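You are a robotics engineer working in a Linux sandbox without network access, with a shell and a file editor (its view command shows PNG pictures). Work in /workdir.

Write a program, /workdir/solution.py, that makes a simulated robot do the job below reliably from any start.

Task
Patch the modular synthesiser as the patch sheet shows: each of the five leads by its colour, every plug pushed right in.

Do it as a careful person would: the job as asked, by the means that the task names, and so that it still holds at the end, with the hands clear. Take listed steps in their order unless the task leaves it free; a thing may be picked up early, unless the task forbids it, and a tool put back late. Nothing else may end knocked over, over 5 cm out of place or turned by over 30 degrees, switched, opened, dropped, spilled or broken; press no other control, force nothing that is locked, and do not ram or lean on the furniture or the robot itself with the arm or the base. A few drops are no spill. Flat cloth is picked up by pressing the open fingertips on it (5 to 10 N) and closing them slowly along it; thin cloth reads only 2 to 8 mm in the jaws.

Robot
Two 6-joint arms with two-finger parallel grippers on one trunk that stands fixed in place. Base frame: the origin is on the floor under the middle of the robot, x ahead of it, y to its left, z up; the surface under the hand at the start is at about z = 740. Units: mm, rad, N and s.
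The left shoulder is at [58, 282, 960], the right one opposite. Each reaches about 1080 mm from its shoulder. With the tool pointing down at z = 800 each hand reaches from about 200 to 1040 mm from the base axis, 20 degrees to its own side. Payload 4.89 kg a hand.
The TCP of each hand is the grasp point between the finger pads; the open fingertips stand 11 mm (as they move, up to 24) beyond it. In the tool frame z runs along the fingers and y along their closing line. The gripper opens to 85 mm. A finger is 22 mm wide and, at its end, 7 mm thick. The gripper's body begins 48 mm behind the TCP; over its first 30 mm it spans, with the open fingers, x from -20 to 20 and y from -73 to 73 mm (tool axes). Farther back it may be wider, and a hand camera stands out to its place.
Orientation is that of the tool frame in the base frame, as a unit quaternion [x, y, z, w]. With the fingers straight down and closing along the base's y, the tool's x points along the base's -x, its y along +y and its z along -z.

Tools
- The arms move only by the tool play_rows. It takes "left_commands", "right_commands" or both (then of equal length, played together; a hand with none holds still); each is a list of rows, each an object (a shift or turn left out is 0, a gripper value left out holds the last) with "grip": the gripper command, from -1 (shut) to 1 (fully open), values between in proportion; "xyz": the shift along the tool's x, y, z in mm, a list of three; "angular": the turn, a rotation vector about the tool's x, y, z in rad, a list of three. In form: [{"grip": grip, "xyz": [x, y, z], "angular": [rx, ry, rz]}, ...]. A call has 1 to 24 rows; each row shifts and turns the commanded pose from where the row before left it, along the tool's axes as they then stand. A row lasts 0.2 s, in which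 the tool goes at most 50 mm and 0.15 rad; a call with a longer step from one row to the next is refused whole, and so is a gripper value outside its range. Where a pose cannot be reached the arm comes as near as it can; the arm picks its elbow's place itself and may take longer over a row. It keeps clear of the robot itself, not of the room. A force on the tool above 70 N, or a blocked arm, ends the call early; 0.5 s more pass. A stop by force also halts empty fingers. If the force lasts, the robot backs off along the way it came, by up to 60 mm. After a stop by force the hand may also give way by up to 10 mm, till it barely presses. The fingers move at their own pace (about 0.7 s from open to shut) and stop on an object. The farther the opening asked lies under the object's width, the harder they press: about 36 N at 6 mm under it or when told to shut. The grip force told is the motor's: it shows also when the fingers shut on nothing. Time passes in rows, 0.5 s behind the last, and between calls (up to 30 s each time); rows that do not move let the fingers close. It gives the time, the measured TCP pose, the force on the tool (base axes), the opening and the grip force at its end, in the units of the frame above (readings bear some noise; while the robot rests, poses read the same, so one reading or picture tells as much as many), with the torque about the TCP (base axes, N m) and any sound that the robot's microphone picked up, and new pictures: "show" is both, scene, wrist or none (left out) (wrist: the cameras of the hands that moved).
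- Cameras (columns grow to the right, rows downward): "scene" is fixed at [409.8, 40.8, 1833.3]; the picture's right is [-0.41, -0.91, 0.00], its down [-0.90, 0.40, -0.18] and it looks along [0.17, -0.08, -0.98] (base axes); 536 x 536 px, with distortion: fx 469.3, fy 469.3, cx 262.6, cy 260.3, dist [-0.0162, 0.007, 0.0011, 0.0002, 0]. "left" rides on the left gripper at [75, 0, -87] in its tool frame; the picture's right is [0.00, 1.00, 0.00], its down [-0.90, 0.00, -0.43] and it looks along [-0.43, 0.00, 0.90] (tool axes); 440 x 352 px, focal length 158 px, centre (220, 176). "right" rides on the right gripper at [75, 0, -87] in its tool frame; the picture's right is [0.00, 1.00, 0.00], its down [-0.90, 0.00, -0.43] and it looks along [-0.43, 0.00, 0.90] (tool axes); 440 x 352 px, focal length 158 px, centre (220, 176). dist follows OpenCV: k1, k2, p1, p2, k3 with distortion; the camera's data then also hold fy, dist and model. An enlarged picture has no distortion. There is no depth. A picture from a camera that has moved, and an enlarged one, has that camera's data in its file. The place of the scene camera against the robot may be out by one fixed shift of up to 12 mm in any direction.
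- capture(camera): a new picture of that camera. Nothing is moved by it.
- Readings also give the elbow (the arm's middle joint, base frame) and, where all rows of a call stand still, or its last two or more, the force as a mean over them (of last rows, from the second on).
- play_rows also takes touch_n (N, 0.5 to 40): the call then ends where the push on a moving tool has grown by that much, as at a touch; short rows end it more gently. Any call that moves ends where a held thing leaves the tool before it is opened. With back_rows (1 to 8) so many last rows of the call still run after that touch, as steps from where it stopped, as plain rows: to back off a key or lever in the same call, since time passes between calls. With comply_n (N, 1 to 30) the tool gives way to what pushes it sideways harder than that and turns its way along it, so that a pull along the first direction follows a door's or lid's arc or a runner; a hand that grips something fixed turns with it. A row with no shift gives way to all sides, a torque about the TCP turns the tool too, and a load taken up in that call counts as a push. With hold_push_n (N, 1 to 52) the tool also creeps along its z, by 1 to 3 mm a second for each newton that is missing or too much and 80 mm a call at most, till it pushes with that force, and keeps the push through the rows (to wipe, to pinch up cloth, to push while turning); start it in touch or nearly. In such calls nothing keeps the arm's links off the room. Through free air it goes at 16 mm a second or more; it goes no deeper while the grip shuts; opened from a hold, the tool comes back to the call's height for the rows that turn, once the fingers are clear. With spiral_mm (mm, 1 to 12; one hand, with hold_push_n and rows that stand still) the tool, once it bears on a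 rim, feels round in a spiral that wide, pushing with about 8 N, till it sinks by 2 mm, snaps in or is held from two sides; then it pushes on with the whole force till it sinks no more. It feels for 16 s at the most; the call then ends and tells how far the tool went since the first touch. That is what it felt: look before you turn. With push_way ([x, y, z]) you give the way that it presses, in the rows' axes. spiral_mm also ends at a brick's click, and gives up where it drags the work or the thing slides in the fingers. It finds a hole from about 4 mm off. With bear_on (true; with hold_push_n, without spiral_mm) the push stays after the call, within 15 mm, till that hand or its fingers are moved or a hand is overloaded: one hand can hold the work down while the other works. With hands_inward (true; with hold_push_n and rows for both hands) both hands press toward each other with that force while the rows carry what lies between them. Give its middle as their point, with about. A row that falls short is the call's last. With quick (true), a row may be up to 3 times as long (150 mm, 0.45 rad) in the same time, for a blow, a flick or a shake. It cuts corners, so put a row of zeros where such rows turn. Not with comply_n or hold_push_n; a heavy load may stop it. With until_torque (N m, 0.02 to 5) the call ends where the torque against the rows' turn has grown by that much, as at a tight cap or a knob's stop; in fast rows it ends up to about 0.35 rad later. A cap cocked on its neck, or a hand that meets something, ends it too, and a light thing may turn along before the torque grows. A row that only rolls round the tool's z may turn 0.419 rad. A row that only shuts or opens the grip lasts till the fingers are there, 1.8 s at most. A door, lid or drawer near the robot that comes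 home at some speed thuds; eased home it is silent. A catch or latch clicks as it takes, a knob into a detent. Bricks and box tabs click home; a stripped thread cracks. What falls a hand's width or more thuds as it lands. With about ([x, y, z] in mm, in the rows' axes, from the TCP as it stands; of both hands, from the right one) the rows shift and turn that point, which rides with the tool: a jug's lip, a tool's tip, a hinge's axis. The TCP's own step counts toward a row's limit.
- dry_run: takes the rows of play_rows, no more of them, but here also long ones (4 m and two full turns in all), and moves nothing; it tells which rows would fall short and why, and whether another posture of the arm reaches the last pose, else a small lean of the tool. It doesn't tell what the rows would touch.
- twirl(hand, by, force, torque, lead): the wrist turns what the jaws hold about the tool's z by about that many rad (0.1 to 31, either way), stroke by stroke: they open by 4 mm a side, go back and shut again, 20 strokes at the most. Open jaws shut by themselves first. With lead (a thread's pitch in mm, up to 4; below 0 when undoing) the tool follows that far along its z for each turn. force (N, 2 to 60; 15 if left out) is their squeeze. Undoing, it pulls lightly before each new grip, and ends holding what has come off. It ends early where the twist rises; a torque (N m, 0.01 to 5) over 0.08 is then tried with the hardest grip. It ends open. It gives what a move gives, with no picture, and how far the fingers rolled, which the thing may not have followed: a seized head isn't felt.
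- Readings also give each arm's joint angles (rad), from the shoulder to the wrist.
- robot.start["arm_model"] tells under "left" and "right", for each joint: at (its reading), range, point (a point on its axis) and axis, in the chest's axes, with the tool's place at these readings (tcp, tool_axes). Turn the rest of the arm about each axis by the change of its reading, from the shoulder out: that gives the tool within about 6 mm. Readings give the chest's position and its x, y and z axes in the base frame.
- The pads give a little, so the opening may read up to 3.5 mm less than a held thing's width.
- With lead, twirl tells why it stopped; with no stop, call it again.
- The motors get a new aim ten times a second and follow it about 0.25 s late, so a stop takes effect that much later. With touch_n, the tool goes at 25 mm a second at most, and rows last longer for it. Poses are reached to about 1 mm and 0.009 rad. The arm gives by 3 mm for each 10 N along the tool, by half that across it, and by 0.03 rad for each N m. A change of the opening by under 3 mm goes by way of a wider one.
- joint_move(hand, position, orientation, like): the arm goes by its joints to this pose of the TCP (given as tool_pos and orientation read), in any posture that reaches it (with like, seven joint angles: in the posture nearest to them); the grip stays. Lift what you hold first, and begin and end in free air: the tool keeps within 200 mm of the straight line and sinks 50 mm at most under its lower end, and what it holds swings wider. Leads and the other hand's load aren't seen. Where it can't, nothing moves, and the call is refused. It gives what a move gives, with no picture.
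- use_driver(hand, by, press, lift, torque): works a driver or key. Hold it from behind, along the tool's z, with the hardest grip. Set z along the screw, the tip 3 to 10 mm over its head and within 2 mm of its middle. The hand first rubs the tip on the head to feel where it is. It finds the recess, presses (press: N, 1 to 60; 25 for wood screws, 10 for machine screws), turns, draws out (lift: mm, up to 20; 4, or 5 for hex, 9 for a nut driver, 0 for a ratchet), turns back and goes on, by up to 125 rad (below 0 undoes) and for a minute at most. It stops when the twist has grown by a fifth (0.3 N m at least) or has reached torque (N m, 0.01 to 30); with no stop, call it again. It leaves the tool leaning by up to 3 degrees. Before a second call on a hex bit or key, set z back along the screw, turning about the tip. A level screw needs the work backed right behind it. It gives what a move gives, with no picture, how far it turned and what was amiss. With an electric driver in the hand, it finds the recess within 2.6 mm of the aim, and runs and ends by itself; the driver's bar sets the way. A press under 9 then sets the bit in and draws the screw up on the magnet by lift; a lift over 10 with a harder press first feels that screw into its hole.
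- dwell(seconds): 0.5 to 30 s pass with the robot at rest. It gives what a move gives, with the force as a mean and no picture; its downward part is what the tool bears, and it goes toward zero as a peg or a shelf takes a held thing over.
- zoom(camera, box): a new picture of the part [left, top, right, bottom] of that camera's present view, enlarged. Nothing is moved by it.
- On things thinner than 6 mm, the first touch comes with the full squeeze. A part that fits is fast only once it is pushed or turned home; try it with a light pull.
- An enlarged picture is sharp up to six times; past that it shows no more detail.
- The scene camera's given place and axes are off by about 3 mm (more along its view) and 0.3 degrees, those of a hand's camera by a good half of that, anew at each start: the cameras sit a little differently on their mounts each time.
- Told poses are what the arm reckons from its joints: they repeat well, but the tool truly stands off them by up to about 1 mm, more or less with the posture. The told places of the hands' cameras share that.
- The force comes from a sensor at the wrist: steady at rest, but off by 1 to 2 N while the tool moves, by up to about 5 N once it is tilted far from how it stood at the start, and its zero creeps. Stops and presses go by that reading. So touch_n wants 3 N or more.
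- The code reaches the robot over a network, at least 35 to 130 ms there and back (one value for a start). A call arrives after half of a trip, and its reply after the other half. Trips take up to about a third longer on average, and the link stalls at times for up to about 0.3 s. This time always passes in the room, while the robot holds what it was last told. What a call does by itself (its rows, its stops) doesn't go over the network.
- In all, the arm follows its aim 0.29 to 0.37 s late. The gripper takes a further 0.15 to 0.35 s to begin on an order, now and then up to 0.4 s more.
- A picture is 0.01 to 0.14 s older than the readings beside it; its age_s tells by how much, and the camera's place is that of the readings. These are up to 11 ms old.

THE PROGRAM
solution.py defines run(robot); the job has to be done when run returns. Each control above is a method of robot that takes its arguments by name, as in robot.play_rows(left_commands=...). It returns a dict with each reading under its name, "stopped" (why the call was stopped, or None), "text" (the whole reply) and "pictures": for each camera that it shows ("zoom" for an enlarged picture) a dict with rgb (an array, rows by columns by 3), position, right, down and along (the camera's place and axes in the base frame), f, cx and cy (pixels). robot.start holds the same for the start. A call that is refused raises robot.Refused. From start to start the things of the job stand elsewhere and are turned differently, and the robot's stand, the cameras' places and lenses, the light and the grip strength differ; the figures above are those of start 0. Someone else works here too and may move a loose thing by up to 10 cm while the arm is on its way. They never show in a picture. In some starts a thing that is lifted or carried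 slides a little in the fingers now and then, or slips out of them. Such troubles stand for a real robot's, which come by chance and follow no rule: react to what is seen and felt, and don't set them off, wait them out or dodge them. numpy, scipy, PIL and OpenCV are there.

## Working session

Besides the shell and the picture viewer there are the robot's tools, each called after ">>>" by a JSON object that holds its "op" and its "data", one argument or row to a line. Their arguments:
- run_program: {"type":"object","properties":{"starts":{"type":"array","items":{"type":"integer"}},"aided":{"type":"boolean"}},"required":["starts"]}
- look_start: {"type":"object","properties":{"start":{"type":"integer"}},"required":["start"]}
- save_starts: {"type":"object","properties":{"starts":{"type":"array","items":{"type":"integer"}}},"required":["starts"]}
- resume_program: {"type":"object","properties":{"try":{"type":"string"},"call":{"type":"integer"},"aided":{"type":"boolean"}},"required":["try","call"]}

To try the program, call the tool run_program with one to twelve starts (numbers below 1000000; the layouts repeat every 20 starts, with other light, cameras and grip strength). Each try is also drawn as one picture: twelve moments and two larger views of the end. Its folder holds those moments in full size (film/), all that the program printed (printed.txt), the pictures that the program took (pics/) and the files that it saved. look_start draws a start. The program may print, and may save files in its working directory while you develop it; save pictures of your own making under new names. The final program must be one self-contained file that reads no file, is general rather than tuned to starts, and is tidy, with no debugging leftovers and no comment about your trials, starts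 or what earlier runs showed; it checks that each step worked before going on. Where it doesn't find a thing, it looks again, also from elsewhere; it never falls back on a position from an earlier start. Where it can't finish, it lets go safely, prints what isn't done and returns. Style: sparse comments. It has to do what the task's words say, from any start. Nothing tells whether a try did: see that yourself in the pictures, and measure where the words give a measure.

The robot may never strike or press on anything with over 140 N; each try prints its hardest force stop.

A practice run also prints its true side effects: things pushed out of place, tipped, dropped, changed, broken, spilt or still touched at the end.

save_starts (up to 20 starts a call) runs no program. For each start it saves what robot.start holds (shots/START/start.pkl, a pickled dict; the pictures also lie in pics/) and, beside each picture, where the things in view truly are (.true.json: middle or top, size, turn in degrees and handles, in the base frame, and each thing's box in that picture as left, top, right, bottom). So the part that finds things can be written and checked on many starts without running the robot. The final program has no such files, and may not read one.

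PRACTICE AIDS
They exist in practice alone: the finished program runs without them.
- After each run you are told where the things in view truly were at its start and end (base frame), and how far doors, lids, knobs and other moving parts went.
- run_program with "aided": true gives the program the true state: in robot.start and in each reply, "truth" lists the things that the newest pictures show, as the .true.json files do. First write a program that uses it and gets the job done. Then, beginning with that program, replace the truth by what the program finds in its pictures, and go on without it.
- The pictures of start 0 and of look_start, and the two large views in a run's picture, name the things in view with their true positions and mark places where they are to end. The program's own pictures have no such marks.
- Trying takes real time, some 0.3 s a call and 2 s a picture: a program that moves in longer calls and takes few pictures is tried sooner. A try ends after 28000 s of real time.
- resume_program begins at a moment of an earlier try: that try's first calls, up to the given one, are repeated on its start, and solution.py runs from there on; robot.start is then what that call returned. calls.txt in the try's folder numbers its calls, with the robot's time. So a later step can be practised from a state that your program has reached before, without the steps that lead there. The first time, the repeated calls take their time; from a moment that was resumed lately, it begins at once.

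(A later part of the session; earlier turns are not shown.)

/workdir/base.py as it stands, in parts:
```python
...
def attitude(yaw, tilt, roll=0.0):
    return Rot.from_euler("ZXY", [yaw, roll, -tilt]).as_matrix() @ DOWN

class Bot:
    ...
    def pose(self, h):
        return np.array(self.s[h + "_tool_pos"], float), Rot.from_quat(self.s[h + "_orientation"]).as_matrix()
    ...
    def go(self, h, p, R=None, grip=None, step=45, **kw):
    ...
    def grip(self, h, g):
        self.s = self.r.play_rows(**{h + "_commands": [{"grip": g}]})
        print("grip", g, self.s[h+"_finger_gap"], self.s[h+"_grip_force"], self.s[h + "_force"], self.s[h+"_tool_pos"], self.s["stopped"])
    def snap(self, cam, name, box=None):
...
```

>>> {"op": "run_program", "data": {
  "starts": [0],
  "aided": true
}}

```text
start 0: the program ran to its end; ended at 14 s after 18 calls; force stops 0; side effects: none; picture: runs/003_start0/film.png
truly, at the start (base frame, mm): yellow patch lead middle [543.0, -167.0, 742.0]; yellow patch plug middle [647.0, -121.0, 745.0], turned 104.0 degrees; yellow patch plug middle [657.0, -157.0, 745.0], turned 104.0 degrees; green patch lead middle [644.0, 392.0, 742.0]; green patch plug middle [754.0, 366.0, 745.0], turned 68.0 degrees; green patch plug middle [740.0, 331.0, 745.0], turned 68.0 degrees; blue patch lead middle [594.0, -343.0, 742.0]; blue patch plug middle [704.0, -374.0, 745.0], turned 65.0 degrees; blue patch plug middle [688.0, -408.0, 745.0], turned 65.0 degrees; red patch lead middle [538.0, 253.0, 742.0]; red patch plug middle [641.0, 302.0, 745.0], turned 106.0 degrees; red patch plug middle [651.0, 265.0, 745.0], turned 106.0 degrees; white patch lead middle [740.0, -215.0, 742.0]; white patch plug middle [843.0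, -265.0, 745.0], turned 54.0 degrees; white patch plug middle [821.0, -296.0, 745.0], turned 54.0 degrees; modular synthesiser middle [784.0, 34.0, 812.0], turned -84.0 degrees
truly, at the end (base frame, mm): yellow patch lead middle [543.0, -167.0, 742.0]; yellow patch plug middle [647.0, -121.0, 745.0], turned 104.0 degrees; yellow patch plug middle [657.0, -157.0, 745.0], turned 104.0 degrees; green patch lead middle [644.0, 392.0, 742.0]; green patch plug middle [754.0, 366.0, 745.0], turned 68.0 degrees; green patch plug middle [740.0, 331.0, 745.0], turned 68.0 degrees; blue patch lead middle [594.0, -343.0, 742.0]; blue patch plug middle [704.0, -374.0, 745.0], turned 65.0 degrees; blue patch plug middle [688.0, -408.0, 745.0], turned 65.0 degrees; red patch lead middle [538.0, 253.0, 742.0]; red patch plug middle [641.0, 302.0, 745.0], turned 106.0 degrees; red patch plug middle [651.0, 265.0, 745.0], turned 106.0 degrees; white patch lead middle [740.0, -215.0, 742.0]; white patch plug middle [843.0, -265.0, 745.0], turned 54.0 degrees; white patch plug middle [821.0, -296.0, 745.0], turned 54.0 degrees; modular synthesiser middle [784.0, 34.0, 812.0], turned -84.0 degrees
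67.0, 742.0], 'corners': [[467.0, -173.0, 742.0], [470.0, -201.0, 742.0], [634.0, -163.0, 745.0], [625.0, -126.0, 745.0]], 'top_z': 745.0}, {'name': 'yellow patch plug', 'centre': [647.0, -121.0, 745.0], 'size': [10.0, 10.0, 48.0], 'yaw': 104.0, 'tilt': 90, 'foot_top_z': [740.0, 750.0]}, {'name': 'yellow patch plug', 'centre': [657.0, -157.0, 745.0], 'size': [10.0, 10.0, 48.0], 'yaw': 104.0, 'tilt': 90, 'foot_top_z': [740.0, 750.0]}, {'name': 'green patch lead', 'centre': [644.0, 392.0, 742.0], 'corners': [[569.0, 413.0, 742.0], [719.0, 340.0, 745.0], [733.0, 375.0, 745.0], [582.0, 435.0, 742.0]], 'top_z': 745.0}, {'name': 'green patch plug', 'centre': [754.0, 366.0, 745.0], 'size': [10.0, 10.0, 48.0], 'yaw': 68.0, 'tilt': 90, 'foot_top_z': [740.0, 750.0]}, {'name': 'green patch plug', 'centre': [740.0, 331.0, 745.0], 'size': [10.0, 10.0, 48.0], 'yaw': 68.0, 'tilt': 90, 'foot_top_z': [740.0, 750.0]}, {'name': 'blue patch lead', 'centre': [594.0, -343.0, 742.0], 'corners': [[520.0, -328.0, 742.0], [667.0, -398.0, 745.0], [683.0, -364.0, 745.0], [530.0, -298.0, 742.0]], 'top_z': 745.0}, {'name': 'blue patch plug', 'centre': [704.0, -374.0, 745.0], 'size': [10.0, 10.0, 48.0], 'yaw': 65.0, 'tilt': 90, 'foot_top_z': [740.0, 750.0]}, {'name': 'blue patch plug', 'centre': [688.0, -408.0, 745.0], 'size': [10.0, 10.0, 48.0], 'yaw': 65.0, 'tilt': 90, 'foot_top_z': [740.0, 750.0]}, {'name': 'red patch lead', 'centre': [538.0, 253.0, 742.0], 'corners': [[462.0, 245.0, 742.0], [471.0, 216.0, 742.0], [629.0, 259.0, 745.0], [618.0, 296.0, 745.0]], 'top_z': 745.0}, {'name': 'red patch plug', 'centre': [641.0, 302.0, 745.0], 'size': [10.0, 10.0, 48.0], 'yaw': 106.0, 'tilt': 90, 'foot_top_z': [740.0, 750.0]}, {'name': 'red patch plug', 'centre': [651.0, 265.0, 745.0], 'size': [10.0, 10.0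, 48.0], 'yaw': 106.0, 'tilt': 90, 'foot_top_z': [740.0, 750.0]}, {'name': 'white patch lead', 'centre': [740.0, -215.0, 742.0], 'corners': [[672.0, -178.0, 742.0], [802.0, -283.0, 745.0], [824.0, -252.0, 745.0], [690.0, -159.0, 742.0]], 'top_z': 745.0}, {'name': 'white patch plug', 'centre': [843.0, -265.0, 745.0], 'size': [10.0, 10.0, 48.0], 'yaw': 54.0, 'tilt': 90, 'foot_top_z': [740.0, 750.0]}, {'name': 'white patch plug', 'centre': [821.0, -296.0, 745.0], 'size': [10.0, 10.0, 48.0], 'yaw': 54.0, 'tilt': 90, 'foot_top_z': [740.0, 750.0]}, {'name': 'modular synthesiser', 'centre': [784.0, 34.0, 812.0], 'size': [390.0, 121.0, 144.0], 'yaw': -84.0, 'tilt': 0, 'foot_top_z': [740.0, 884.0]}]
```

```bash
cd /workdir/runs/003_start0; ls . pics film; cut -c1-300 printed.txt | head -70; cut -c1-200 calls.txt | head -5
```

```text
.:
a.pkl
a.png
a_z.pkl
a_z.png
a_z2.pkl
a_z2.png
b.pkl
b.png
b_z.pkl
b_z.png
b_z2.pkl
b_z2.png
c.pkl
c.png
calls.txt
d.pkl
d.png
e.pkl
e.png
f.pkl
f.png
f_z.pkl
f_z.png
film
film.png
pics
printed.txt
solution.py

film:
00_0s.png
01_0s.png
02_6s.png
03_6s.png
04_6s.png
05_6s.png
06_12s.png
07_12s.png
08_12s.png
09_12s.png
10_14s.png
11_14s.png

pics:
000_left.json
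000_left.png
000_right.json
000_right.png
000_scene.json
000_scene.png
003_right.json
003_right.png
004_zoom.json
004_zoom.png
005_zoom.json
005_zoom.png
008_right.json
008_right.png
009_zoom.json
009_zoom.png
010_zoom.json
010_zoom.png
012_right.json
012_right.png
014_right.json
014_right.png
015_zoom.json
015_zoom.png
019_right.json
019_right.png
020_zoom.json
020_zoom.png
left go [ 450.  450. 1100.] err [-0.3 -0.8  0. ] [-0.23 -0.23  0.  ] F [0.3, -0.2, 0.0] gap 85.2 None t 1.9 0.9
right go [600.  15. 900.] err [-1.  -0.2  0.6] [-0.04  0.24  0.07] F [-1.0, 0.1, -1.5] gap 85.2 None t 4.2 1.1
snap a {'f': 158.1, 'cx': 220.0, 'cy': 176.0, 'rgb': (352, 440, 3)} 0.8
dict_keys(['stopped', 'text', 'taken', 'truth', 'pictures']) taken
snap a_z {'f': 316.2, 'cx': 220.0, 'cy': 312.0, 'rgb': (352, 440, 3)} 0.4
dict_keys(['stopped', 'text', '2.00 times; it has an f, cx and cy of its own', 'truth', 'pictures']) 2.00 times; it has an f, cx and cy of its own {'position': array([485.1,   2.8, 909.3]), 'right': array([-0.1052,  0.9944,  0.0025]), 'down': array([0.3341, 0.0331, 0.942 ]), 'along': array([ 0.9367,
snap a_z2 {'f': 316.2, 'cx': 220.0, 'cy': 52.0, 'rgb': (352, 440, 3)} 0.4
right go [660.  20. 810.] err [ 1.  -0.2 -0.9] [ 0.05 -0.19 -0.41] F [-1.1, 0.4, -1.7] gap 85.2 None t 6.0 0.7
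snap b {'f': 158.1, 'cx': 220.0, 'cy': 176.0, 'rgb': (352, 440, 3)} 0.8
snap b_z {'f': 316.2, 'cx': 220.0, 'cy': 272.0, 'rgb': (352, 440, 3)} 0.6
snap b_z2 {'f': 772.8, 'cx': 220.0, 'cy': 518.2, 'rgb': (352, 440, 3)} 0.4
grip -0.5 20.8 0.1 [-0.9, -0.2, -1.8] [660.9, 19.8, 809.3] None
snap c {'f': 158.1, 'cx': 220.0, 'cy': 176.0, 'rgb': (352, 440, 3)} 0.5
grip -0.76 10.0 0.1 [-1.2, -0.1, -1.8] [660.9, 19.9, 809.3] None
snap d {'f': 158.1, 'cx': 220.0, 'cy': 176.0, 'rgb': (352, 440, 3)} 0.4
snap e {'f': 1253.7, 'cx': 355.4, 'cy': 376.2, 'rgb': (536, 536, 3)} 0.6
right go [ 620. -140.  850.] err [ 0.9 -0.6  0.7] [-0.11  0.09  0.12] F [-1.2, 0.6, -2.2] gap 84.8 None t 12.2 1.0
right go [ 640. -140.  800.] err [0.3 0.  0.3] [-0.11  0.09  0.12] F [-1.2, 0.0, -1.6] gap 84.8 None t 13.4 0.9
snap f {'f': 158.1, 'cx': 220.0, 'cy': 176.0, 'rgb': (352, 440, 3)} 0.4
snap f_z {'f': 463.7, 'cx': 220.0, 'cy': 222.9, 'rgb': (352, 440, 3)} 0.4
[{'name': 'yellow patch lead', 'centre': [543.0, -167.0, 742.0], 'corners': [[467.0, -173.0, 742.0], [470.0, -201.0, 742.0], [634.0, -163.0, 745.0], [625.0, -126.0, 745.0]], 'top_z': 745.0}, {'name': 'yellow patch plug', 'centre': [647.0, -121.0, 745.0], 'size': [10.0, 10.0, 48.0], 'yaw': 104.0, 'ti
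1 1.9 s play_rows
2 4.2 s play_rows
3 4.3 s capture
4 4.5 s zoom
5 4.6 s zoom
```

```bash
cd /workdir; cat > mont.py <<'E'
import sys,cv2,numpy as np,os
def mont(fs,cols=3,w=440,h=352,out='/workdir/tmp/m.png'):
    ims=[]
    for f in fs:
        im=cv2.imread(f) if isinstance(f,str) else f
        im=cv2.resize(im,(w,h),interpolation=cv2.INTER_AREA)
        if isinstance(f,str): cv2.putText(im,os.path.basename(f)[:-4],(3,12),0,0.4,(255,255,0),1)
        ims.append(im)
    while len(ims)%cols: ims.append(np.zeros_like(ims[0]))
    cv2.imwrite(out,np.vstack([np.hstack(ims[i:i+cols]) for i in range(0,len(ims),cols)]))
if __name__=='__main__':
    c=int(sys.argv[1]); sc=float(sys.argv[2]); mont(sys.argv[3:],c,int(440*sc),int(352*sc))
E
cd runs/003_start0; python3 ../../mont.py 3 1 a.png a_z.png a_z2.png b.png b_z.png b_z2.png d.png e.png f_z.png
```

```text
(no output)
```

View /workdir/tmp/m.png

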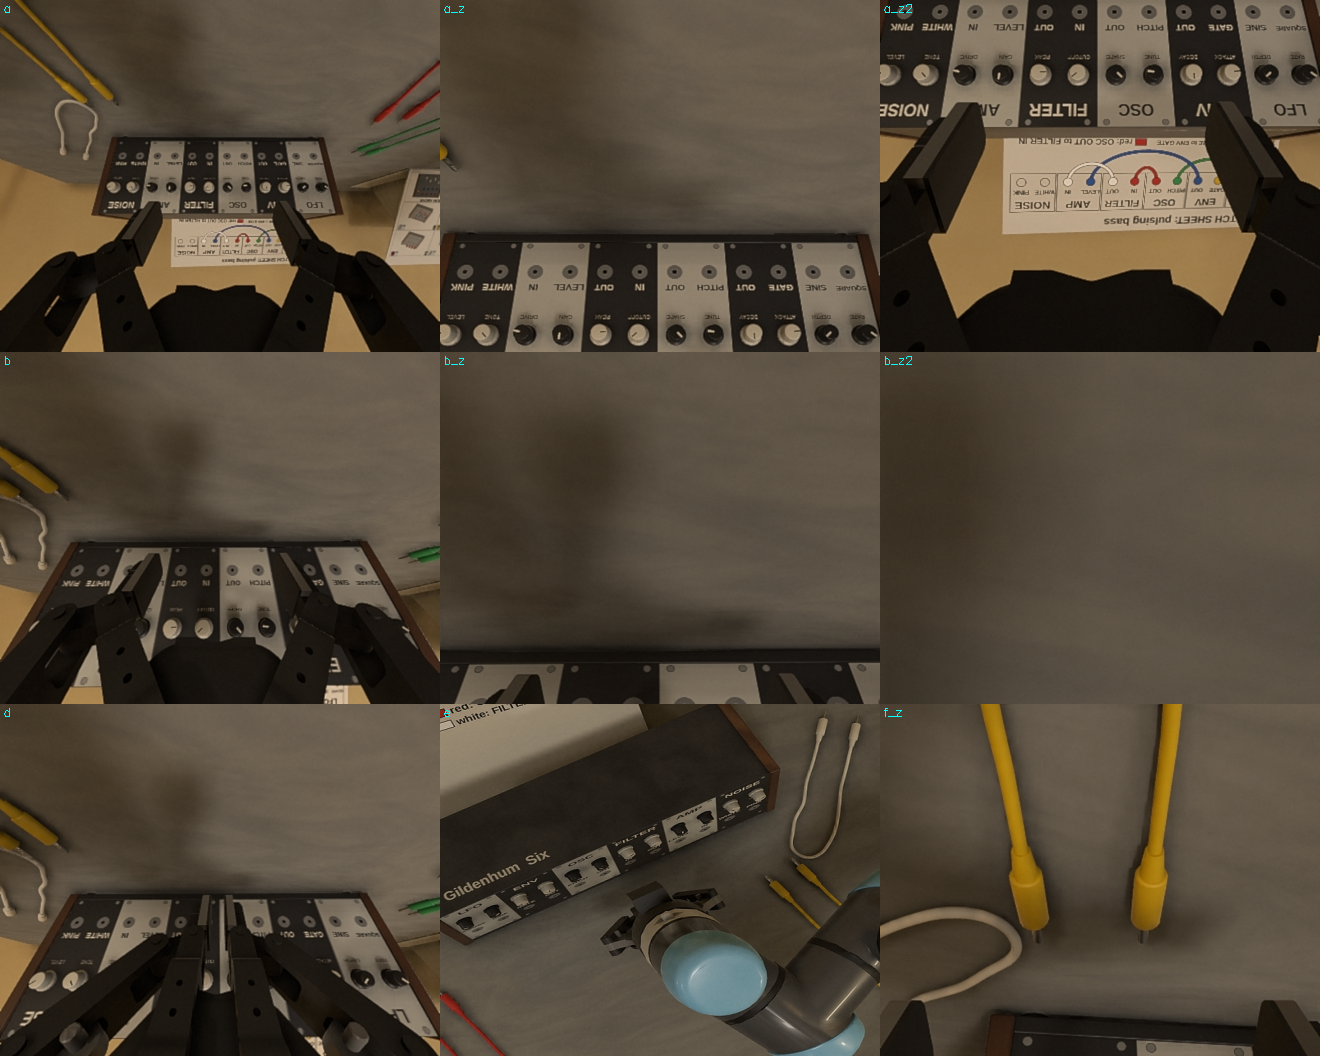

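```bash
cd /workdir; cat base.py > solution.py; cat >> solution.py <<'E'
def project(c, P):
    d = np.asarray(P, float) - c["position"]
    z = d @ c["along"]
    return np.stack([c["cx"] + c["f"] * (d @ c["right"]) / z, c["cy"] + c["f"] * (d @ c["down"]) / z], -1)
def zat(b, h, name, P, k):
    c = b.snap(h, name)
    u, v = project(c, P)
    b.snap(h, name + "_z", [u - 220 / k, v - 176 / k, u + 220 / k, v + 176 / k])
def run(robot):
    b = Bot(robot)
    d = np.radians
    b.go("left", [450, 450, 1100])
    C = np.array([724, 28, 780.]); u = np.array([-np.sin(d(6)), np.cos(d(6)), 0]); n = np.array([u[1], -u[0], 0])
    b.go("right", [700, 25, 1130], attitude(d(6), d(45)))
    zat(b, "right", "sheet", [974, 54, 930], 1.8)
    for i, (s, yaw) in enumerate([(-120, 0), (0, 0), (120, 0), (-120, 25), (0, 25), (0, -25), (120, 25)]):
        A = attitude(d(6 + yaw), d(45))
        P = C + u * s + [0, 0, 30]
        hd = np.array([np.cos(d(6+yaw)), np.sin(d(6+yaw)), 0])
        b.go("right", P - hd * 70 + [0, 0, 110], A)
        zat(b, "right", f"p{i}", P, 2.5)
    P = np.array([647, -121, 745.])
    b.go("right", [620, -130, 900], attitude(d(14), 0))
    b.go("right", [650, -90, 800], attitude(d(14+90), 0))
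    zat(b, "right", "g0", P, 5)
    b.go("right", [640, -60, 790], attitude(d(14+90), 0))
    zat(b, "right", "g1", P, 5)
    b.go("right", [647, -121, 790], attitude(d(14), 0))
    zat(b, "right", "g2", P, 5)
    A = attitude(d(14), d(30))
    b.go("right", [630, -125, 800], A)
    b.grip("right", -0.45)
    zat(b, "right", "g3", P, 5)
    hd = np.array([np.cos(d(14)), np.sin(d(14)), 0])
    G = P - hd * 3
    b.go("right", [G[0], G[1], 778], A)
    b.go("right", [G[0], G[1], 755], A, step=1, touch_n=4)
    zat(b, "right", "g4", P, 5)
    zat(b, "scene", "g4s", P, 6)
    p, R = b.pose("right")
    b.go("right", p + [0, 0, 2.5], A)
    b.grip("right", -1)
    zat(b, "right", "g5", P, 6)
    b.go("right", p + [0, 0, 42], A)
    zat(b, "right", "g6", P + [0, 0, 40], 6)
    b.go("left", [600, 60, 900], attitude(d(-76), d(45)))
    b.go("left", [615, 10, 830], attitude(d(-76), d(45)))
    zat(b, "left", "g7", P + [0, 0, 50], 6)
E
```

```text
(no output)
```

>>> {"op": "run_program", "data": {
  "starts": [0],
  "aided": true
}}

```text
start 0: the program ran to its end; ended at 49 s after 56 calls; force stops 0; side effects: patch yellow a is still touched; picture: runs/004_start0/film.png
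truly, at the start (base frame, mm): yellow patch lead middle [543.0, -167.0, 742.0]; yellow patch plug middle [647.0, -121.0, 745.0], turned 104.0 degrees; yellow patch plug middle [657.0, -157.0, 745.0], turned 104.0 degrees; green patch lead middle [644.0, 392.0, 742.0]; green patch plug middle [754.0, 366.0, 745.0], turned 68.0 degrees; green patch plug middle [740.0, 331.0, 745.0], turned 68.0 degrees; blue patch lead middle [594.0, -343.0, 742.0]; blue patch plug middle [704.0, -374.0, 745.0], turned 65.0 degrees; blue patch plug middle [688.0, -408.0, 745.0], turned 65.0 degrees; red patch lead middle [538.0, 253.0, 742.0]; red patch plug middle [641.0, 302.0, 745.0], turned 106.0 degrees; red patch plug middle [651.0, 265.0, 745.0], turned 106.0 degrees; white patch lead middle [740.0, -215.0, 742.0]; white patch plug middle [843.0, -265.0, 745.0], turned 54.0 degrees; white patch plug middle [821.0, -296.0, 745.0], turned 54.0 degrees; modular synthesiser middle [784.0, 34.0, 812.0], turned -84.0 degrees
truly, at the end (base frame, mm): yellow patch lead middle [544.0, -166.0, 754.0]; yellow patch plug middle [648.0, -121.0, 785.0], turned 104.0 degrees; yellow patch plug middle [657.0, -158.0, 745.0], turned 104.0 degrees; green patch lead middle [644.0, 392.0, 742.0]; green patch plug middle [754.0, 366.0, 745.0], turned 68.0 degrees; green patch plug middle [740.0, 331.0, 745.0], turned 68.0 degrees; blue patch lead middle [594.0, -343.0, 742.0]; blue patch plug middle [704.0, -374.0, 745.0], turned 65.0 degrees; blue patch plug middle [688.0, -408.0, 745.0], turned 65.0 degrees; red patch plug middle [641.0, 302.0, 745.0], turned 106.0 degrees; white patch lead middle [740.0, -215.0, 742.0]; white patch plug middle [843.0, -265.0, 745.0], turned 54.0 degrees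; white patch plug middle [821.0, -296.0, 745.0], turned 54.0 degrees; modular synthesiser middle [784.0, 34.0, 812.0], turned -84.0 degrees; patch sheet middle [983.0, 129.0, 873.0], turned -92.0 degrees
ht go [640. -60. 790.] err [-0.3  0.1  0.5] [ 0.13 -0.39 -0.35] F [0.4, 0.4, 0.6] gap 85.2 None t 27.1 0.6
snap g1 {'f': 158.1, 'cx': 220.0, 'cy': 176.0, 'rgb': (352, 440, 3)} 0.4
snap g1_z {'f': 790.4, 'cx': 173.5, 'cy': 461.0, 'rgb': (352, 440, 3)} 0.3
right go [ 647. -121.  790.] err [1.3 0.  0.4] [-0.11 -0.01  0.01] F [-0.2, 0.9, -0.7] gap 85.2 None t 30.6 1.7
snap g2 {'f': 158.1, 'cx': 220.0, 'cy': 176.0, 'rgb': (352, 440, 3)} 0.5
snap g2_z {'f': 790.4, 'cx': 222.0, 'cy': 126.5, 'rgb': (352, 440, 3)} 0.4
right go [ 630. -125.  800.] err [-0.4 -0.5 -0.2] [0.36 0.15 0.13] F [-0.1, 0.2, -1.5] gap 85.2 None t 32.6 1.0
grip -0.45 24.0 0.1 [-0.2, 0.2, -1.5] [629.6, -125.4, 799.8] None
snap g3 {'f': 158.1, 'cx': 220.0, 'cy': 176.0, 'rgb': (352, 440, 3)} 0.5
snap g3_z {'f': 790.4, 'cx': 225.0, 'cy': 199.5, 'rgb': (352, 440, 3)} 0.4
right go [ 644.1 -121.7  778. ] err [ 0.11 -0.27  0.6 ] [-0.31 -0.04 -0.41] F [-0.5, 0.0, -1.7] gap 24.0 None t 35.6 0.6
right go [ 644.1 -121.7  755. ] err [ 0.31 -0.27 10.9 ] [-0.23 -0.06  0.21] F [-0.6, 0.6, -1.1] gap 24.0 stopped in row 16 (right hand): the force on the tool changed by as much as was asked; the commanded pose now lies on the row's line, as far along as the tool got t 39.5 2.1
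snap g4 {'f': 158.1, 'cx': 220.0, 'cy': 176.0, 'rgb': (352, 440, 3)} 0.7
snap g4_z {'f': 790.4, 'cx': 220.5, 'cy': 86.5, 'rgb': (352, 440, 3)} 0.4
snap g4s {'f': 469.3, 'cx': 262.6, 'cy': 260.3, 'rgb': (536, 536, 3)} 0.8
snap g4s_z {'f': 3427.4, 'cx': 113.4, 'cy': 503.4, 'rgb': (536, 536, 3)} 0.6
right go [ 644.4 -122.   768.4] err [-0.1  0.1 -0.5] [ 0.37  0.15 -0.34] F [-0.9, 1.1, -2.2] gap 24.0 None t 41.1 0.6
grip -1 10.0 35.9 [-0.5, 1.4, -2.0] [644.4, -121.9, 768.0] None
snap g5 {'f': 158.1, 'cx': 220.0, 'cy': 176.0, 'rgb': (352, 440, 3)} 0.4
snap g5_z {'f': 948.9, 'cx': 222.7, 'cy': 81.8, 'rgb': (352, 440, 3)} 0.5
right go [ 644.4 -122.   807.9] err [-0.1 -0.2  0.7] [-0.19 -0.17  0.1 ] F [-0.4, 0.0, -2.6] gap 10.0 None t 43.8 1.2
snap g6 {'f': 158.1, 'cx': 220.0, 'cy': 176.0, 'rgb': (352, 440, 3)} 0.6
snap g6_z {'f': 947.6, 'cx': 221.8, 'cy': 86.7, 'rgb': (352, 440, 3)} 0.5
left go [600.  60. 900.] err [-0.4  0.  -0.1] [ 0.15  0.42 -0.1 ] F [-0.9, 0.9, 0.0] gap 85.2 None t 47.1 3.0
left go [615.  10. 830.] err [ 0.9 -0.1  1.2] [-0.23 -0.07 -0.09] F [-0.8, 0.7, 0.4] gap 85.2 None t 48.2 2.1
snap g7 {'f': 158.1, 'cx': 220.0, 'cy': 176.0, 'rgb': (352, 440, 3)} 0.6
snap g7_z {'f': 947.6, 'cx': 227.8, 'cy': 21.9, 'rgb': (352, 440, 3)} 0.7
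```

```bash
cd /workdir/runs/004_start0; grep -v snap printed.txt | head -12; python3 ../../mont.py 4 1 sheet_z.png p1_z.png p4_z.png g0_z.png g1_z.png g2_z.png g3_z.png g4_z.png g5_z.png g6.png g7.png g7_z.png
```

```text
left go [ 450.  450. 1100.] err [-0.3 -0.8  0. ] [-0.23 -0.23  0.  ] F [0.3, -0.2, 0.0] gap 85.2 None t 1.9 1.0
right go [ 700.   25. 1130.] err [-0.5 -0.7  0.4] [-0.18  0.39 -0.23] F [-1.8, -1.1, -2.6] gap 85.2 None t 4.0 1.0
right go [666.9 -98.7 920. ] err [ 1.57  0.66 -0.8 ] [ 0.4  -0.46 -0.01] F [-1.2, -0.2, -2.1] gap 85.2 None t 6.3 1.2
right go [654.4  20.7 920. ] err [ 0.32  0.42 -1.  ] [-0.23  0.13  0.24] F [-0.7, 0.1, -2.7] gap 85.2 None t 8.1 1.0
right go [641.8 140.  920. ] err [0.16 0.27 1.  ] [0.12 0.04 0.  ] F [-1.9, -0.6, -3.1] gap 85.2 None t 9.8 0.8
right go [ 676.5 -127.4  920. ] err [-0.44 -0.5   0.  ] [ 0.16 -0.21 -0.33] F [-0.8, 0.6, -2.0] gap 85.2 None t 12.0 1.0
right go [664.   -8.1 920. ] err [-0.2   0.25 -0.9 ] [-0.24  0.01  0.18] F [-0.4, -0.3, -2.7] gap 85.2 None t 14.6 1.0
right go [657.8  50.8 920. ] err [-0.01 -0.99  0.3 ] [ 0.15  0.01 -0.01] F [-0.9, -0.1, -1.1] gap 85.2 None t 17.9 1.4
right go [651.5 111.3 920. ] err [0.15 0.21 0.1 ] [0.04 0.13 0.03] F [-1.4, -0.6, -2.5] gap 85.2 None t 20.4 1.1
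right go [ 620. -130.  900.] err [ 0.4 -0.1  0.9] [0.23 0.03 0.25] F [-1.0, 1.0, -0.1] gap 85.2 None t 22.6 1.0
right go [650. -90. 800.] err [ 0.  -0.7 -0.7] [-0.61  0.33  0.22] F [-0.3, 0.9, 0.0] gap 85.2 None t 25.8 1.4
right go [640. -60. 790.] err [-0.3  0.1  0.5] [ 0.13 -0.39 -0.35] F [0.4, 0.4, 0.6] gap 85.2 None t 27.1 0.6
```

View /workdir/tmp/m.png

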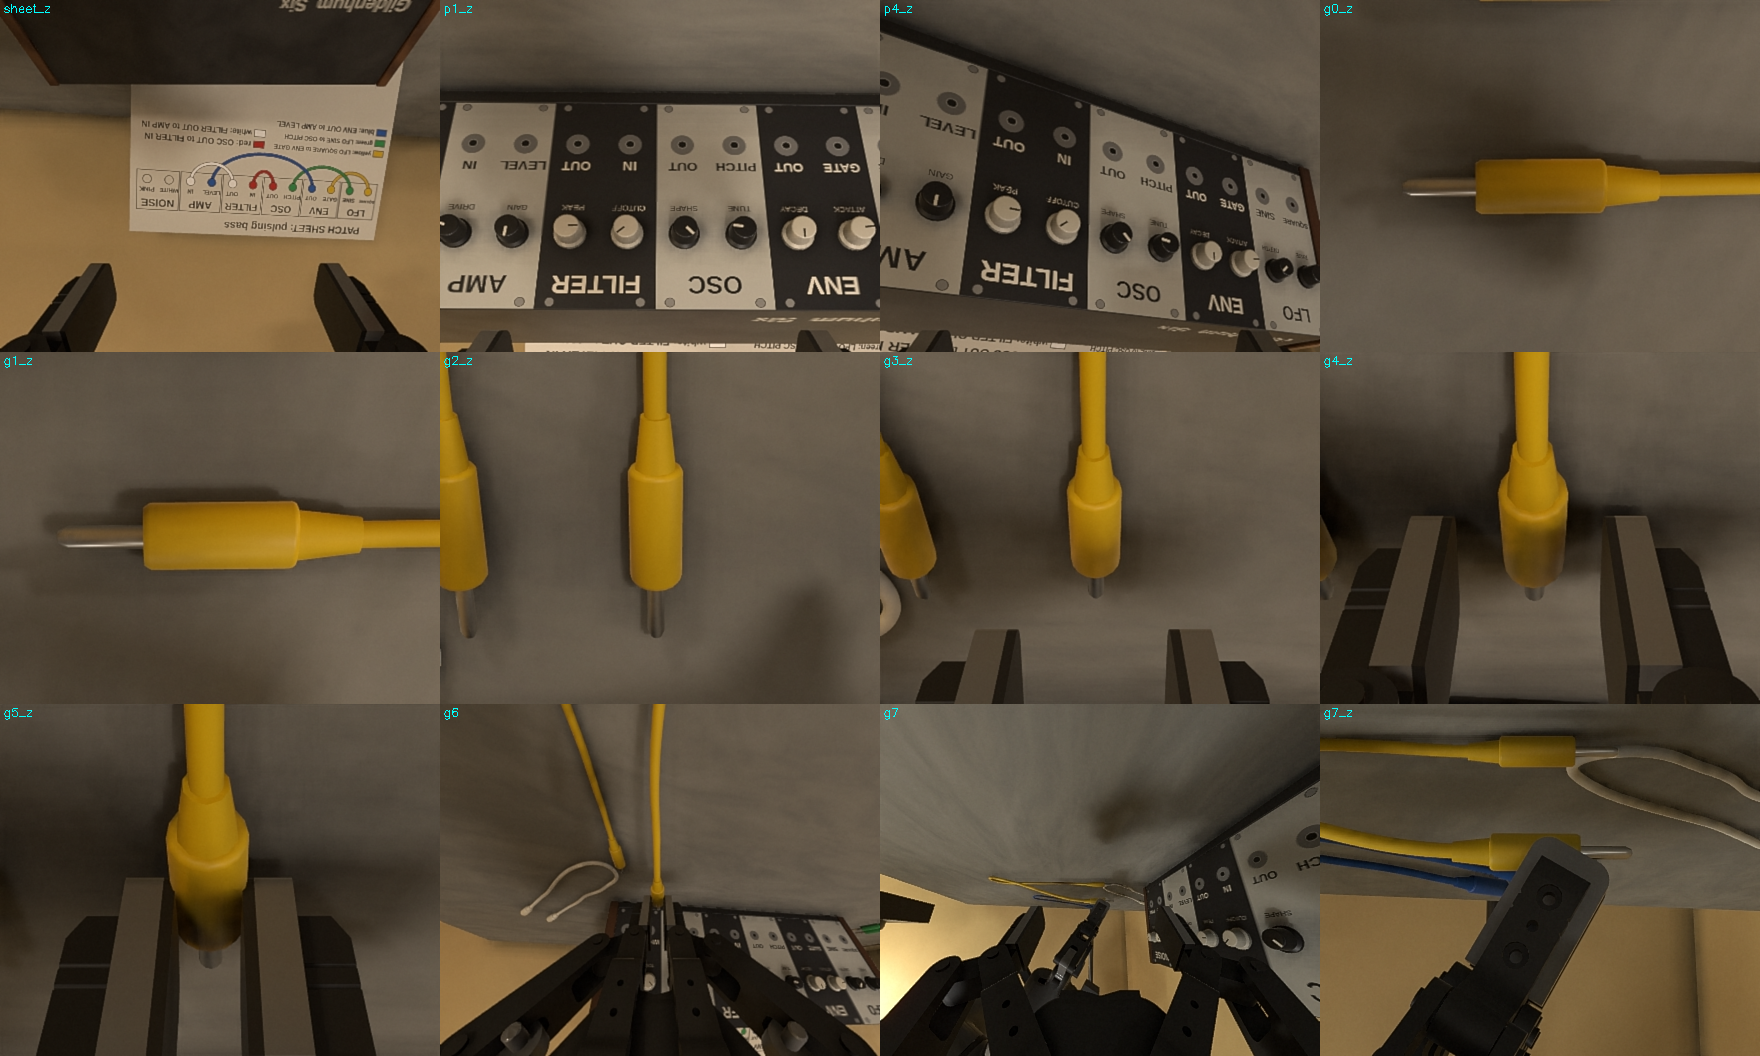

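```bash
cd /workdir; cat > tmp/rect.py <<'E'
import pickle,numpy as np,cv2
from scipy.optimize import minimize
def project(c, P):
    d = np.asarray(P, float) - c["position"]
    z = d @ c["along"]
    return np.stack([c["cx"] + c["f"] * (d @ c["right"]) / z, c["cy"] + c["f"] * (d @ c["down"]) / z], -1)
pics=[pickle.load(open(f'runs/004_start0/p{i}_z.pkl','rb'))['pic'] for i in range(7)]
def warp(c,off,yaw,k=2):
    u=np.array([np.sin(yaw),-np.cos(yaw),0]); n=np.array([np.cos(yaw),np.sin(yaw),0])
    S,Z=np.meshgrid(np.arange(-205,205,1/k),np.arange(895,730,-1/k))
    P=np.array([784,34,0])-n*off+S[...,None]*u+Z[...,None]*np.array([0,0,1])
    uv=(project(c,P)-0.5).astype(np.float32)
    ok=(uv[...,0]>1)&(uv[...,0]<438)&(uv[...,1]>1)&(uv[...,1]<325)
    return cv2.remap(c['rgb'],uv[...,0],uv[...,1],cv2.INTER_CUBIC).astype(float),ok,Z
def cost(x):
    W=[warp(c,x[0],x[1]/100,1) for c in pics]
    I=np.array([w[0].mean(2) for w in W]); M=np.array([w[1]&(w[2]<800)&(w[2]>750) for w in W])
    m=(I*M).sum(0)/np.maximum(M.sum(0),1)
    return (np.abs(I-m)*M).sum()/M.sum()
print([(o,round(cost([o,10.47]),1)) for o in range(36,66,3)])
r=minimize(cost,[46,10.47],method='Nelder-Mead',options=dict(xatol=.01));print(r.x,r.fun,np.degrees(r.x[1]/100))
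W=[warp(c,r.x[0],r.x[1]/100,4) for c in pics[:3]]
out=np.zeros_like(W[0][0])
out[:,:560]=W[2][0][:,:560];out[:,560:1080]=W[1][0][:,560:1080];out[:,1080:]=W[0][0][:,1080:]
cv2.imwrite('tmp/panel.png',out[:,:,::-1])
out=np.ascontiguousarray(np.clip(out*1.6,0,255).astype(np.uint8)[:,:,::-1])
for s in range(-200,201,20): cv2.line(out,((s+205)*4,0),((s+205)*4,15),(0,255,255));cv2.putText(out,str(s),((s+205)*4-12,28),0,.35,(0,255,255))
for z in range(740,891,10): cv2.line(out,(0,(895-z)*4),(12,(895-z)*4),(0,255,255));cv2.putText(out,str(z),(12,(895-z)*4+3),0,.35,(0,255,255))
cv2.imwrite('tmp/m.png',out)
E
python3 tmp/rect.py
```

```text
[(36, np.float64(20.2)), (39, np.float64(18.6)), (42, np.float64(16.6)), (45, np.float64(14.0)), (48, np.float64(10.9)), (51, np.float64(9.4)), (54, np.float64(11.2)), (57, np.float64(12.6)), (60, np.float64(13.8)), (63, np.float64(14.4))]
[50.18132012  9.31306255] 8.574944029265897 5.335991782382537[ WARN:0@2.623] global loadsave.cpp:1063 imwrite_ Unsupported depth image for selected encoder is fallbacked to CV_8U.
```

View /workdir/tmp/m.png

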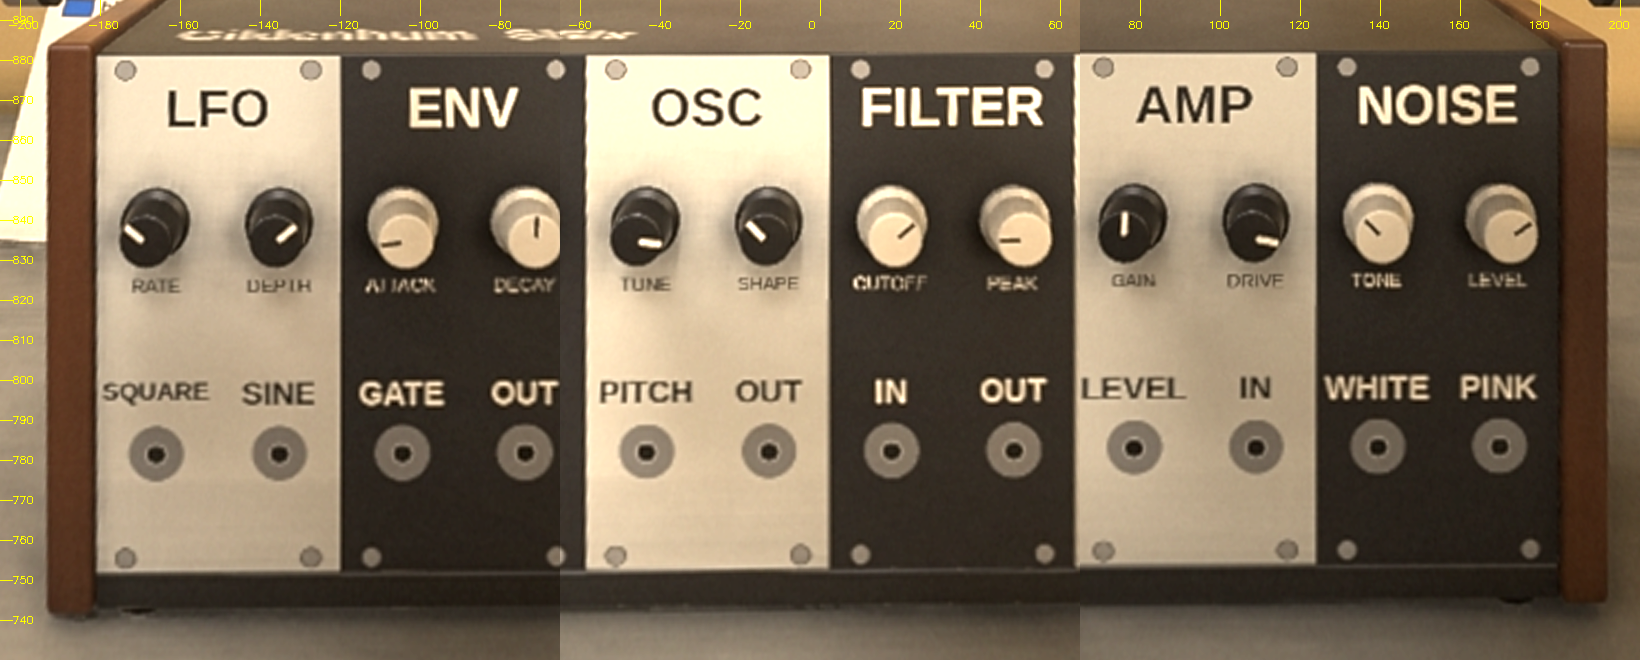

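```bash
cd /workdir; sed -i 's/^        print("snap".*$//' base.py; cat >> base.py <<'E'
def project(c, P):
    d = np.asarray(P, float) - c["position"]
    z = d @ c["along"]
    return np.stack([c["cx"] + c["f"] * (d @ c["right"]) / z, c["cy"] + c["f"] * (d @ c["down"]) / z], -1)
def zat(b, h, name, P, k):
    c = b.snap(h, name)
    u, v = project(c, P)
    b.snap(h, name + "_z", [u - 220 / k, v - 176 / k, u + 220 / k, v + 176 / k])
def tr(b, name):
    print([(t["centre"], t.get("yaw"), t.get("tilt")) for t in b.last.get("truth", []) if name in t["name"]])
d = np.radians
E
cat base.py > solution.py; cat >> solution.py <<'E'
def run(robot):
    b = Bot(robot)
    P = np.array([647, -121, 745.])
    A = attitude(d(14), d(30))
    b.go("right", [630, -125, 800], A, grip=-0.45)
    for dx in ([0,0,0],[0,0,0],[.3,0,0],[.3,0,0],[0,.3,0],[0,-.3,0],[0,0,.5],[0,0,-.5],[2,0,0],[-2,0,0],[0,5,0],[0,-5,0]):
        b.go("right", b.pose("right")[0] + dx)
    b.go("right", [630, -125, 800], A)
    b.go("right", [630, -125, 800], A)
    b.go("right", [630, -125, 800], A)
    hd = np.array([np.cos(d(14)), np.sin(d(14)), 0])
    G = P - hd * 13.5
    b.go("right", [G[0], G[1], 778], A)
    b.go("right", [G[0], G[1], 767.3], A)
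    b.grip("right", -1)
    b.go("right", [G[0], G[1], 810], A)
    zat(b, "right", "g6", P + [0, 0, 40], 6); tr(b, "yellow")
    yaw = d(5.7)
    u = np.array([np.sin(yaw), -np.cos(yaw), 0]); n = np.array([np.cos(yaw), np.sin(yaw), 0])
    J = np.array([784, 34, 782]) - n * 50.2 + u * (-167.6 + 30.48 * 2 + 1.9)
    A = attitude(yaw, d(30))
    T = J - n * 24 + [0, 0, 22.3]
    b.go("right", T - n * 60 + [0,0,20], A, step=20)
    b.go("right", T - n * 20, A)
    zat(b, "right", "h0", J - n * 20, 6); tr(b, "yellow")
    b.go("left", [650, 330, 950], attitude(d(-84), d(35)))
    b.go("left", J - n * 70 - u * 160 + [0, 0, 60], attitude(d(-84), d(45)))
    zat(b, "left", "h1", J - n * 30 + [0, 0, 50], 3)
    for i in range(12):
        b.go("right", b.pose("right")[0] + n * 2)
        print({k: v for k, v in b.s.items() if "sound" in k or k=="right_torque"})
        if i in (3, 11):
            zat(b, "right", f"h2_{i}", J - n * 20, 6); tr(b, "yellow patch plug"); tr(b, "modular")
            zat(b, "left", f"h3_{i}", J - n * 20, 6)
    print(b.s["text"])
E
```

```text
(no output)
```

>>> {"op": "run_program", "data": {
  "starts": [0],
  "aided": true
}}

```text
start 0: the program ran to its end; ended at 43 s after 50 calls; force stops 0; side effects: patch yellow a is still touched; picture: runs/005_start0/film.png
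truly, at the start (base frame, mm): yellow patch lead middle [543.0, -167.0, 742.0]; yellow patch plug middle [647.0, -121.0, 745.0], turned 104.0 degrees; yellow patch plug middle [657.0, -157.0, 745.0], turned 104.0 degrees; green patch lead middle [644.0, 392.0, 742.0]; green patch plug middle [754.0, 366.0, 745.0], turned 68.0 degrees; green patch plug middle [740.0, 331.0, 745.0], turned 68.0 degrees; blue patch lead middle [594.0, -343.0, 742.0]; blue patch plug middle [704.0, -374.0, 745.0], turned 65.0 degrees; blue patch plug middle [688.0, -408.0, 745.0], turned 65.0 degrees; red patch lead middle [538.0, 253.0, 742.0]; red patch plug middle [641.0, 302.0, 745.0], turned 106.0 degrees; red patch plug middle [651.0, 265.0, 745.0], turned 106.0 degrees; white patch lead middle [740.0, -215.0, 742.0]; white patch plug middle [843.0, -265.0, 745.0], turned 54.0 degrees; white patch plug middle [821.0, -296.0, 745.0], turned 54.0 degrees; modular synthesiser middle [784.0, 34.0, 812.0], turned -84.0 degrees
truly, at the end (base frame, mm): yellow patch lead middle [596.0, 47.0, 753.0]; yellow patch plug middle [714.0, 134.0, 782.0], turned 96.0 degrees; yellow patch plug middle [644.0, -104.0, 745.0], turned 27.0 degrees; green patch lead middle [644.0, 392.0, 742.0]; green patch plug middle [754.0, 366.0, 745.0], turned 68.0 degrees; green patch plug middle [740.0, 331.0, 745.0], turned 68.0 degrees; blue patch lead middle [594.0, -343.0, 742.0]; blue patch plug middle [704.0, -374.0, 745.0], turned 65.0 degrees; blue patch plug middle [688.0, -408.0, 745.0], turned 65.0 degrees; red patch lead middle [538.0, 253.0, 742.0]; red patch plug middle [641.0, 302.0, 745.0], turned 106.0 degrees; red patch plug middle [651.0, 265.0, 745.0], turned 106.0 degrees; white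 patch lead middle [740.0, -215.0, 742.0]; white patch plug middle [843.0, -265.0, 745.0], turned 54.0 degrees; white patch plug middle [821.0, -296.0, 745.0], turned 54.0 degrees; modular synthesiser middle [784.0, 34.0, 812.0], turned -84.0 degrees
 0.5 ] [0. 0. 0.] F [-0.5, 0.1, -2.3] gap 10.0 None t 33.6 1.3
{'right_torque': [0.0, -0.23, -0.05]}
right go [687.6 129.5 804.5] err [-0.39  0.4  -0.4 ] [0.1  0.26 0.03] F [-4.0, 1.2, -2.5] gap 10.0 None t 34.6 1.6
{'right_torque': [-0.02, -0.25, -0.04]}
[([701.0, 131.0, 783.0], 96.0, 90), ([645.0, -107.0, 745.0], 30.0, 90)]
[([784.0, 34.0, 812.0], -84.0, 0)]
right go [689.2 130.1 804.1] err [-0.59  0.9  -0.7 ] [0.08 0.   0.14] F [-3.0, 3.6, -3.1] gap 10.0 None t 36.1 1.4
{'right_torque': [0.02, -0.15, 0.05]}
right go [690.6 131.2 803.4] err [-0.59 -0.4   0.3 ] [-0.03  0.11  0.11] F [-4.2, 4.2, -3.6] gap 10.0 None t 37.0 1.8
{'right_torque': [-0.02, -0.14, 0.05]}
right go [692.  131.  803.7] err [ 0.21  0.   -0.1 ] [0.11 0.01 0.03] F [-3.6, 4.2, -4.2] gap 10.0 None t 38.0 1.3
{'right_torque': [-0.02, -0.08, 0.05]}
right go [694.2 131.2 803.6] err [-0.19  0.2   0.2 ] [-0.12  0.11 -0.03] F [-6.6, 3.2, -4.1] gap 10.0 None t 38.9 1.3
{'right_torque': [-0.01, -0.14, 0.04]}
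right go [696.  131.6 803.8] err [-1.09 -0.2  -0.1 ] [0. 0. 0.] F [-9.1, 3.5, -2.6] gap 10.0 None t 39.8 1.2
{'right_torque': [-0.03, -0.12, 0.03]}
right go [696.9 131.6 803.7] err [-0.89 -0.1   0.2 ] [-0.12  0.25 -0.03] F [-11.7, 1.7, -3.6] gap 10.0 None t 40.8 1.5
{'right_torque': [0.02, -0.06, 0.03]}
right go [698.  131.7 803.9] err [ 0.01  0.   -0.1 ] [ 0.12 -0.25  0.03] F [-9.0, 2.6, -2.0] gap 10.0 None t 41.7 1.3
{'right_torque': [0.01, -0.04, 0.03]}
right go [700.  131.9 803.8] err [0.01 0.2  0.  ] [0. 0. 0.] F [-10.5, 2.2, -1.9] gap 10.0 None t 42.6 1.7
{'right_torque': [0.04, -0.14, 0.03]}
[([714.0, 134.0, 782.0], 96.0, 89), ([644.0, -104.0, 745.0], 27.0, 90)]
[([784.0, 34.0, 812.0], -84.0, 0)]
time_s: 42.6
left_tool_pos: [637.6, 284.7, 841.4]
left_orientation: [0.617, 0.689, -0.255, 0.284]
left_force: [-0.8, 0.5, 0.1]
left_torque: [-0.06, -0.11, 0.12]
left_finger_gap: 85.2
left_grip_force: 0.1
left_joint angles: [-0.304, 0.485, 0.0, 1.972, 2.269, 0.806, -1.841]
left_elbow: [252.1, 473.1, 1336.2]
right_tool_pos: [700.0, 132.1, 803.8]
right_orientation: [-0.047, 0.965, 0.015, 0.256]
right_force: [-10.5, 2.2, -1.9]
right_torque: [0.04, -0.14, 0.03]
right_finger_gap: 10.0
right_grip_force: 35.6
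right_joint angles: [0.623, 0.932, 0.0, 1.309, 2.702, 1.819, 0.468]
right_elbow: [332.9, -215.0, 1212.9]
right joints allow a turn about the tool's z of: [2.443, -3.491]
chest position: [-0.1, -0.1, 959.8]
chest axes: [[1.0, 0.0, 0.0002], [0.0, 1.0, -0.0001], [-0.0002, 0.0001, 1.0]]
heard: snap
```

```bash
cd /workdir/runs/005_start0; grep -v torque printed.txt | head -31 | sed 's/gap.*None//'; python3 ../../mont.py 4 1 g6_z.png h0.png h0_z.png h1_z.png h2_3_z.png h3_3_z.png h2_11_z.png h3_11_z.png
```

```text
right go [ 630. -125.  800.] err [-0.8 -0.2  1. ] [-0.16  0.09 -0.12] F [-0.1, -0.1, -1.2]  t 2.5 1.3
right go [ 629.2 -125.2  801. ] err [ 0.9  0.7 -1.1] [0. 0. 0.] F [-0.1, 0.2, -1.9]  t 3.4 0.7
right go [ 630.1 -124.5  799.9] err [0. 0. 0.] [0. 0. 0.] F [-0.4, 0.2, -1.9]  t 4.4 0.6
right go [ 630.4 -124.5  799.9] err [ 0.5 -0.4  0.1] [0. 0. 0.] F [-0.3, 0.1, -1.8]  t 5.3 0.5
right go [ 631.2 -124.9  800. ] err [-0.3  0.   0. ] [0. 0. 0.] F [-0.5, 0.0, -1.9]  t 6.2 1.1
right go [ 630.9 -124.6  800. ] err [ 0.  -0.3  0. ] [0. 0. 0.] F [-0.4, -0.2, -1.9]  t 7.2 0.7
right go [ 630.9 -125.2  800. ] err [0.  0.3 0. ] [0. 0. 0.] F [-0.4, -0.2, -1.8]  t 8.1 0.4
right go [ 630.9 -124.9  800.5] err [-0.2  0.1  0.4] [0. 0. 0.] F [-0.8, -0.1, -2.0]  t 9.1 0.5
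right go [ 630.7 -124.8  800.4] err [ 0.3  0.1 -0.5] [0. 0. 0.] F [-1.0, -0.4, -2.0]  t 10.1 0.5
right go [ 633.  -124.7  799.9] err [ 0.3 -0.1  0.2] [0. 0. 0.] F [-1.0, 0.3, -2.0]  t 11.0 0.5
right go [ 631.3 -124.8  800.1] err [-0.5 -0.2 -0.2] [0. 0. 0.] F [-1.1, 0.1, -2.5]  t 12.0 1.0
right go [ 630.8 -120.   799.9] err [0.  0.3 0.1] [0. 0. 0.] F [-0.6, -0.4, -1.6]  t 12.9 0.6
right go [ 630.8 -124.7  800. ] err [-0.1 -0.1 -0.2] [0. 0. 0.] F [-0.8, 1.2, -1.4]  t 13.8 0.6
right go [ 630. -125.  800.] err [ 0.1 -0.7  0. ] [ 0.34 -0.1  -0.11] F [-0.8, 0.6, -2.7]  t 14.8 0.6
right go [ 630. -125.  800.] err [-0.1  0.8  0.1] [-0.06  0.1   0.37] F [-0.3, 0.7, -1.8]  t 15.7 0.5
right go [ 630. -125.  800.] err [ 0.4 -0.5  0.1] [-0.16  0.09 -0.12] F [-0.7, 0.5, -2.0]  t 16.6 0.4
right go [ 633.9 -124.3  778. ] err [-0.4   0.17  0.6 ] [-0.16  0.09 -0.12] F [-0.7, 0.4, -1.2]  t 17.6 1.1
right go [ 633.9 -124.3  767.3] err [-0.2  -0.03 -0.8 ] [ 0.23 -0.12 -0.14] F [-0.5, 0.1, -1.1]  t 18.7 0.6
grip -1 10.0 36.1 [0.0, 0.1, -1.2] [633.7, -124.4, 766.5] None
right go [ 633.9 -124.3  810. ] err [0.7  0.67 0.6 ] [-0.06  0.1   0.37] F [-0.6, 0.9, -2.0]  t 21.2 1.4
[([544.0, -164.0, 755.0], None, None), ([648.0, -120.0, 789.0], 105.0, 90), ([657.0, -158.0, 745.0], 104.0, 90)]
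right go [640.1 124.9 824.3] err [ 0.34 -0.09 -0.1 ] [-0.15 -0.08  0.2 ] F [-1.3, -0.5, -1.7]  t 24.8 6.8
right go [679.9 128.9 804.3] err [-0.16 -0.67 -0.3 ] [ 0.14 -0.18 -0.44] F [-1.1, -0.1, -1.3]  t 25.8 2.7
[([584.0, 39.0, 753.0], None, None), ([694.0, 130.0, 782.0], 96.0, 90), ([645.0, -108.0, 745.0], 32.0, 90)]
left go [650. 330. 950.] err [-0.2  0.8  0.4] [-0.02  0.01 -0.31] F [-0.8, 0.0, 0.2]  t 29.2 3.2
left go [638.1 285.5 842. ] err [-0.2  -1.19 -0.7 ] [0.14 0.22 0.23] F [-1.1, 0.7, 0.4]  t 30.5 2.6
right go [681.5 128.5 804. ] err [0.31 0.1  0.6 ] [0. 0. 0.] F [-1.8, 0.2, -1.9]  t 31.8 2.0
right go [683.8 128.8 804.6] err [ 0.11 -0.1  -0.6 ] [0. 0. 0.] F [-1.0, 0.2, -1.6]  t 32.7 1.8
right go [685.9 128.9 804. ] err [-0.29  0.4   0.5 ] [0. 0. 0.] F [-0.5, 0.1, -2.3]  t 33.6 1.3
right go [687.6 129.5 804.5] err [-0.39  0.4  -0.4 ] [0.1  0.26 0.03] F [-4.0, 1.2, -2.5]  t 34.6 1.6
[([701.0, 131.0, 783.0], 96.0, 90), ([645.0, -107.0, 745.0], 30.0, 90)]
```

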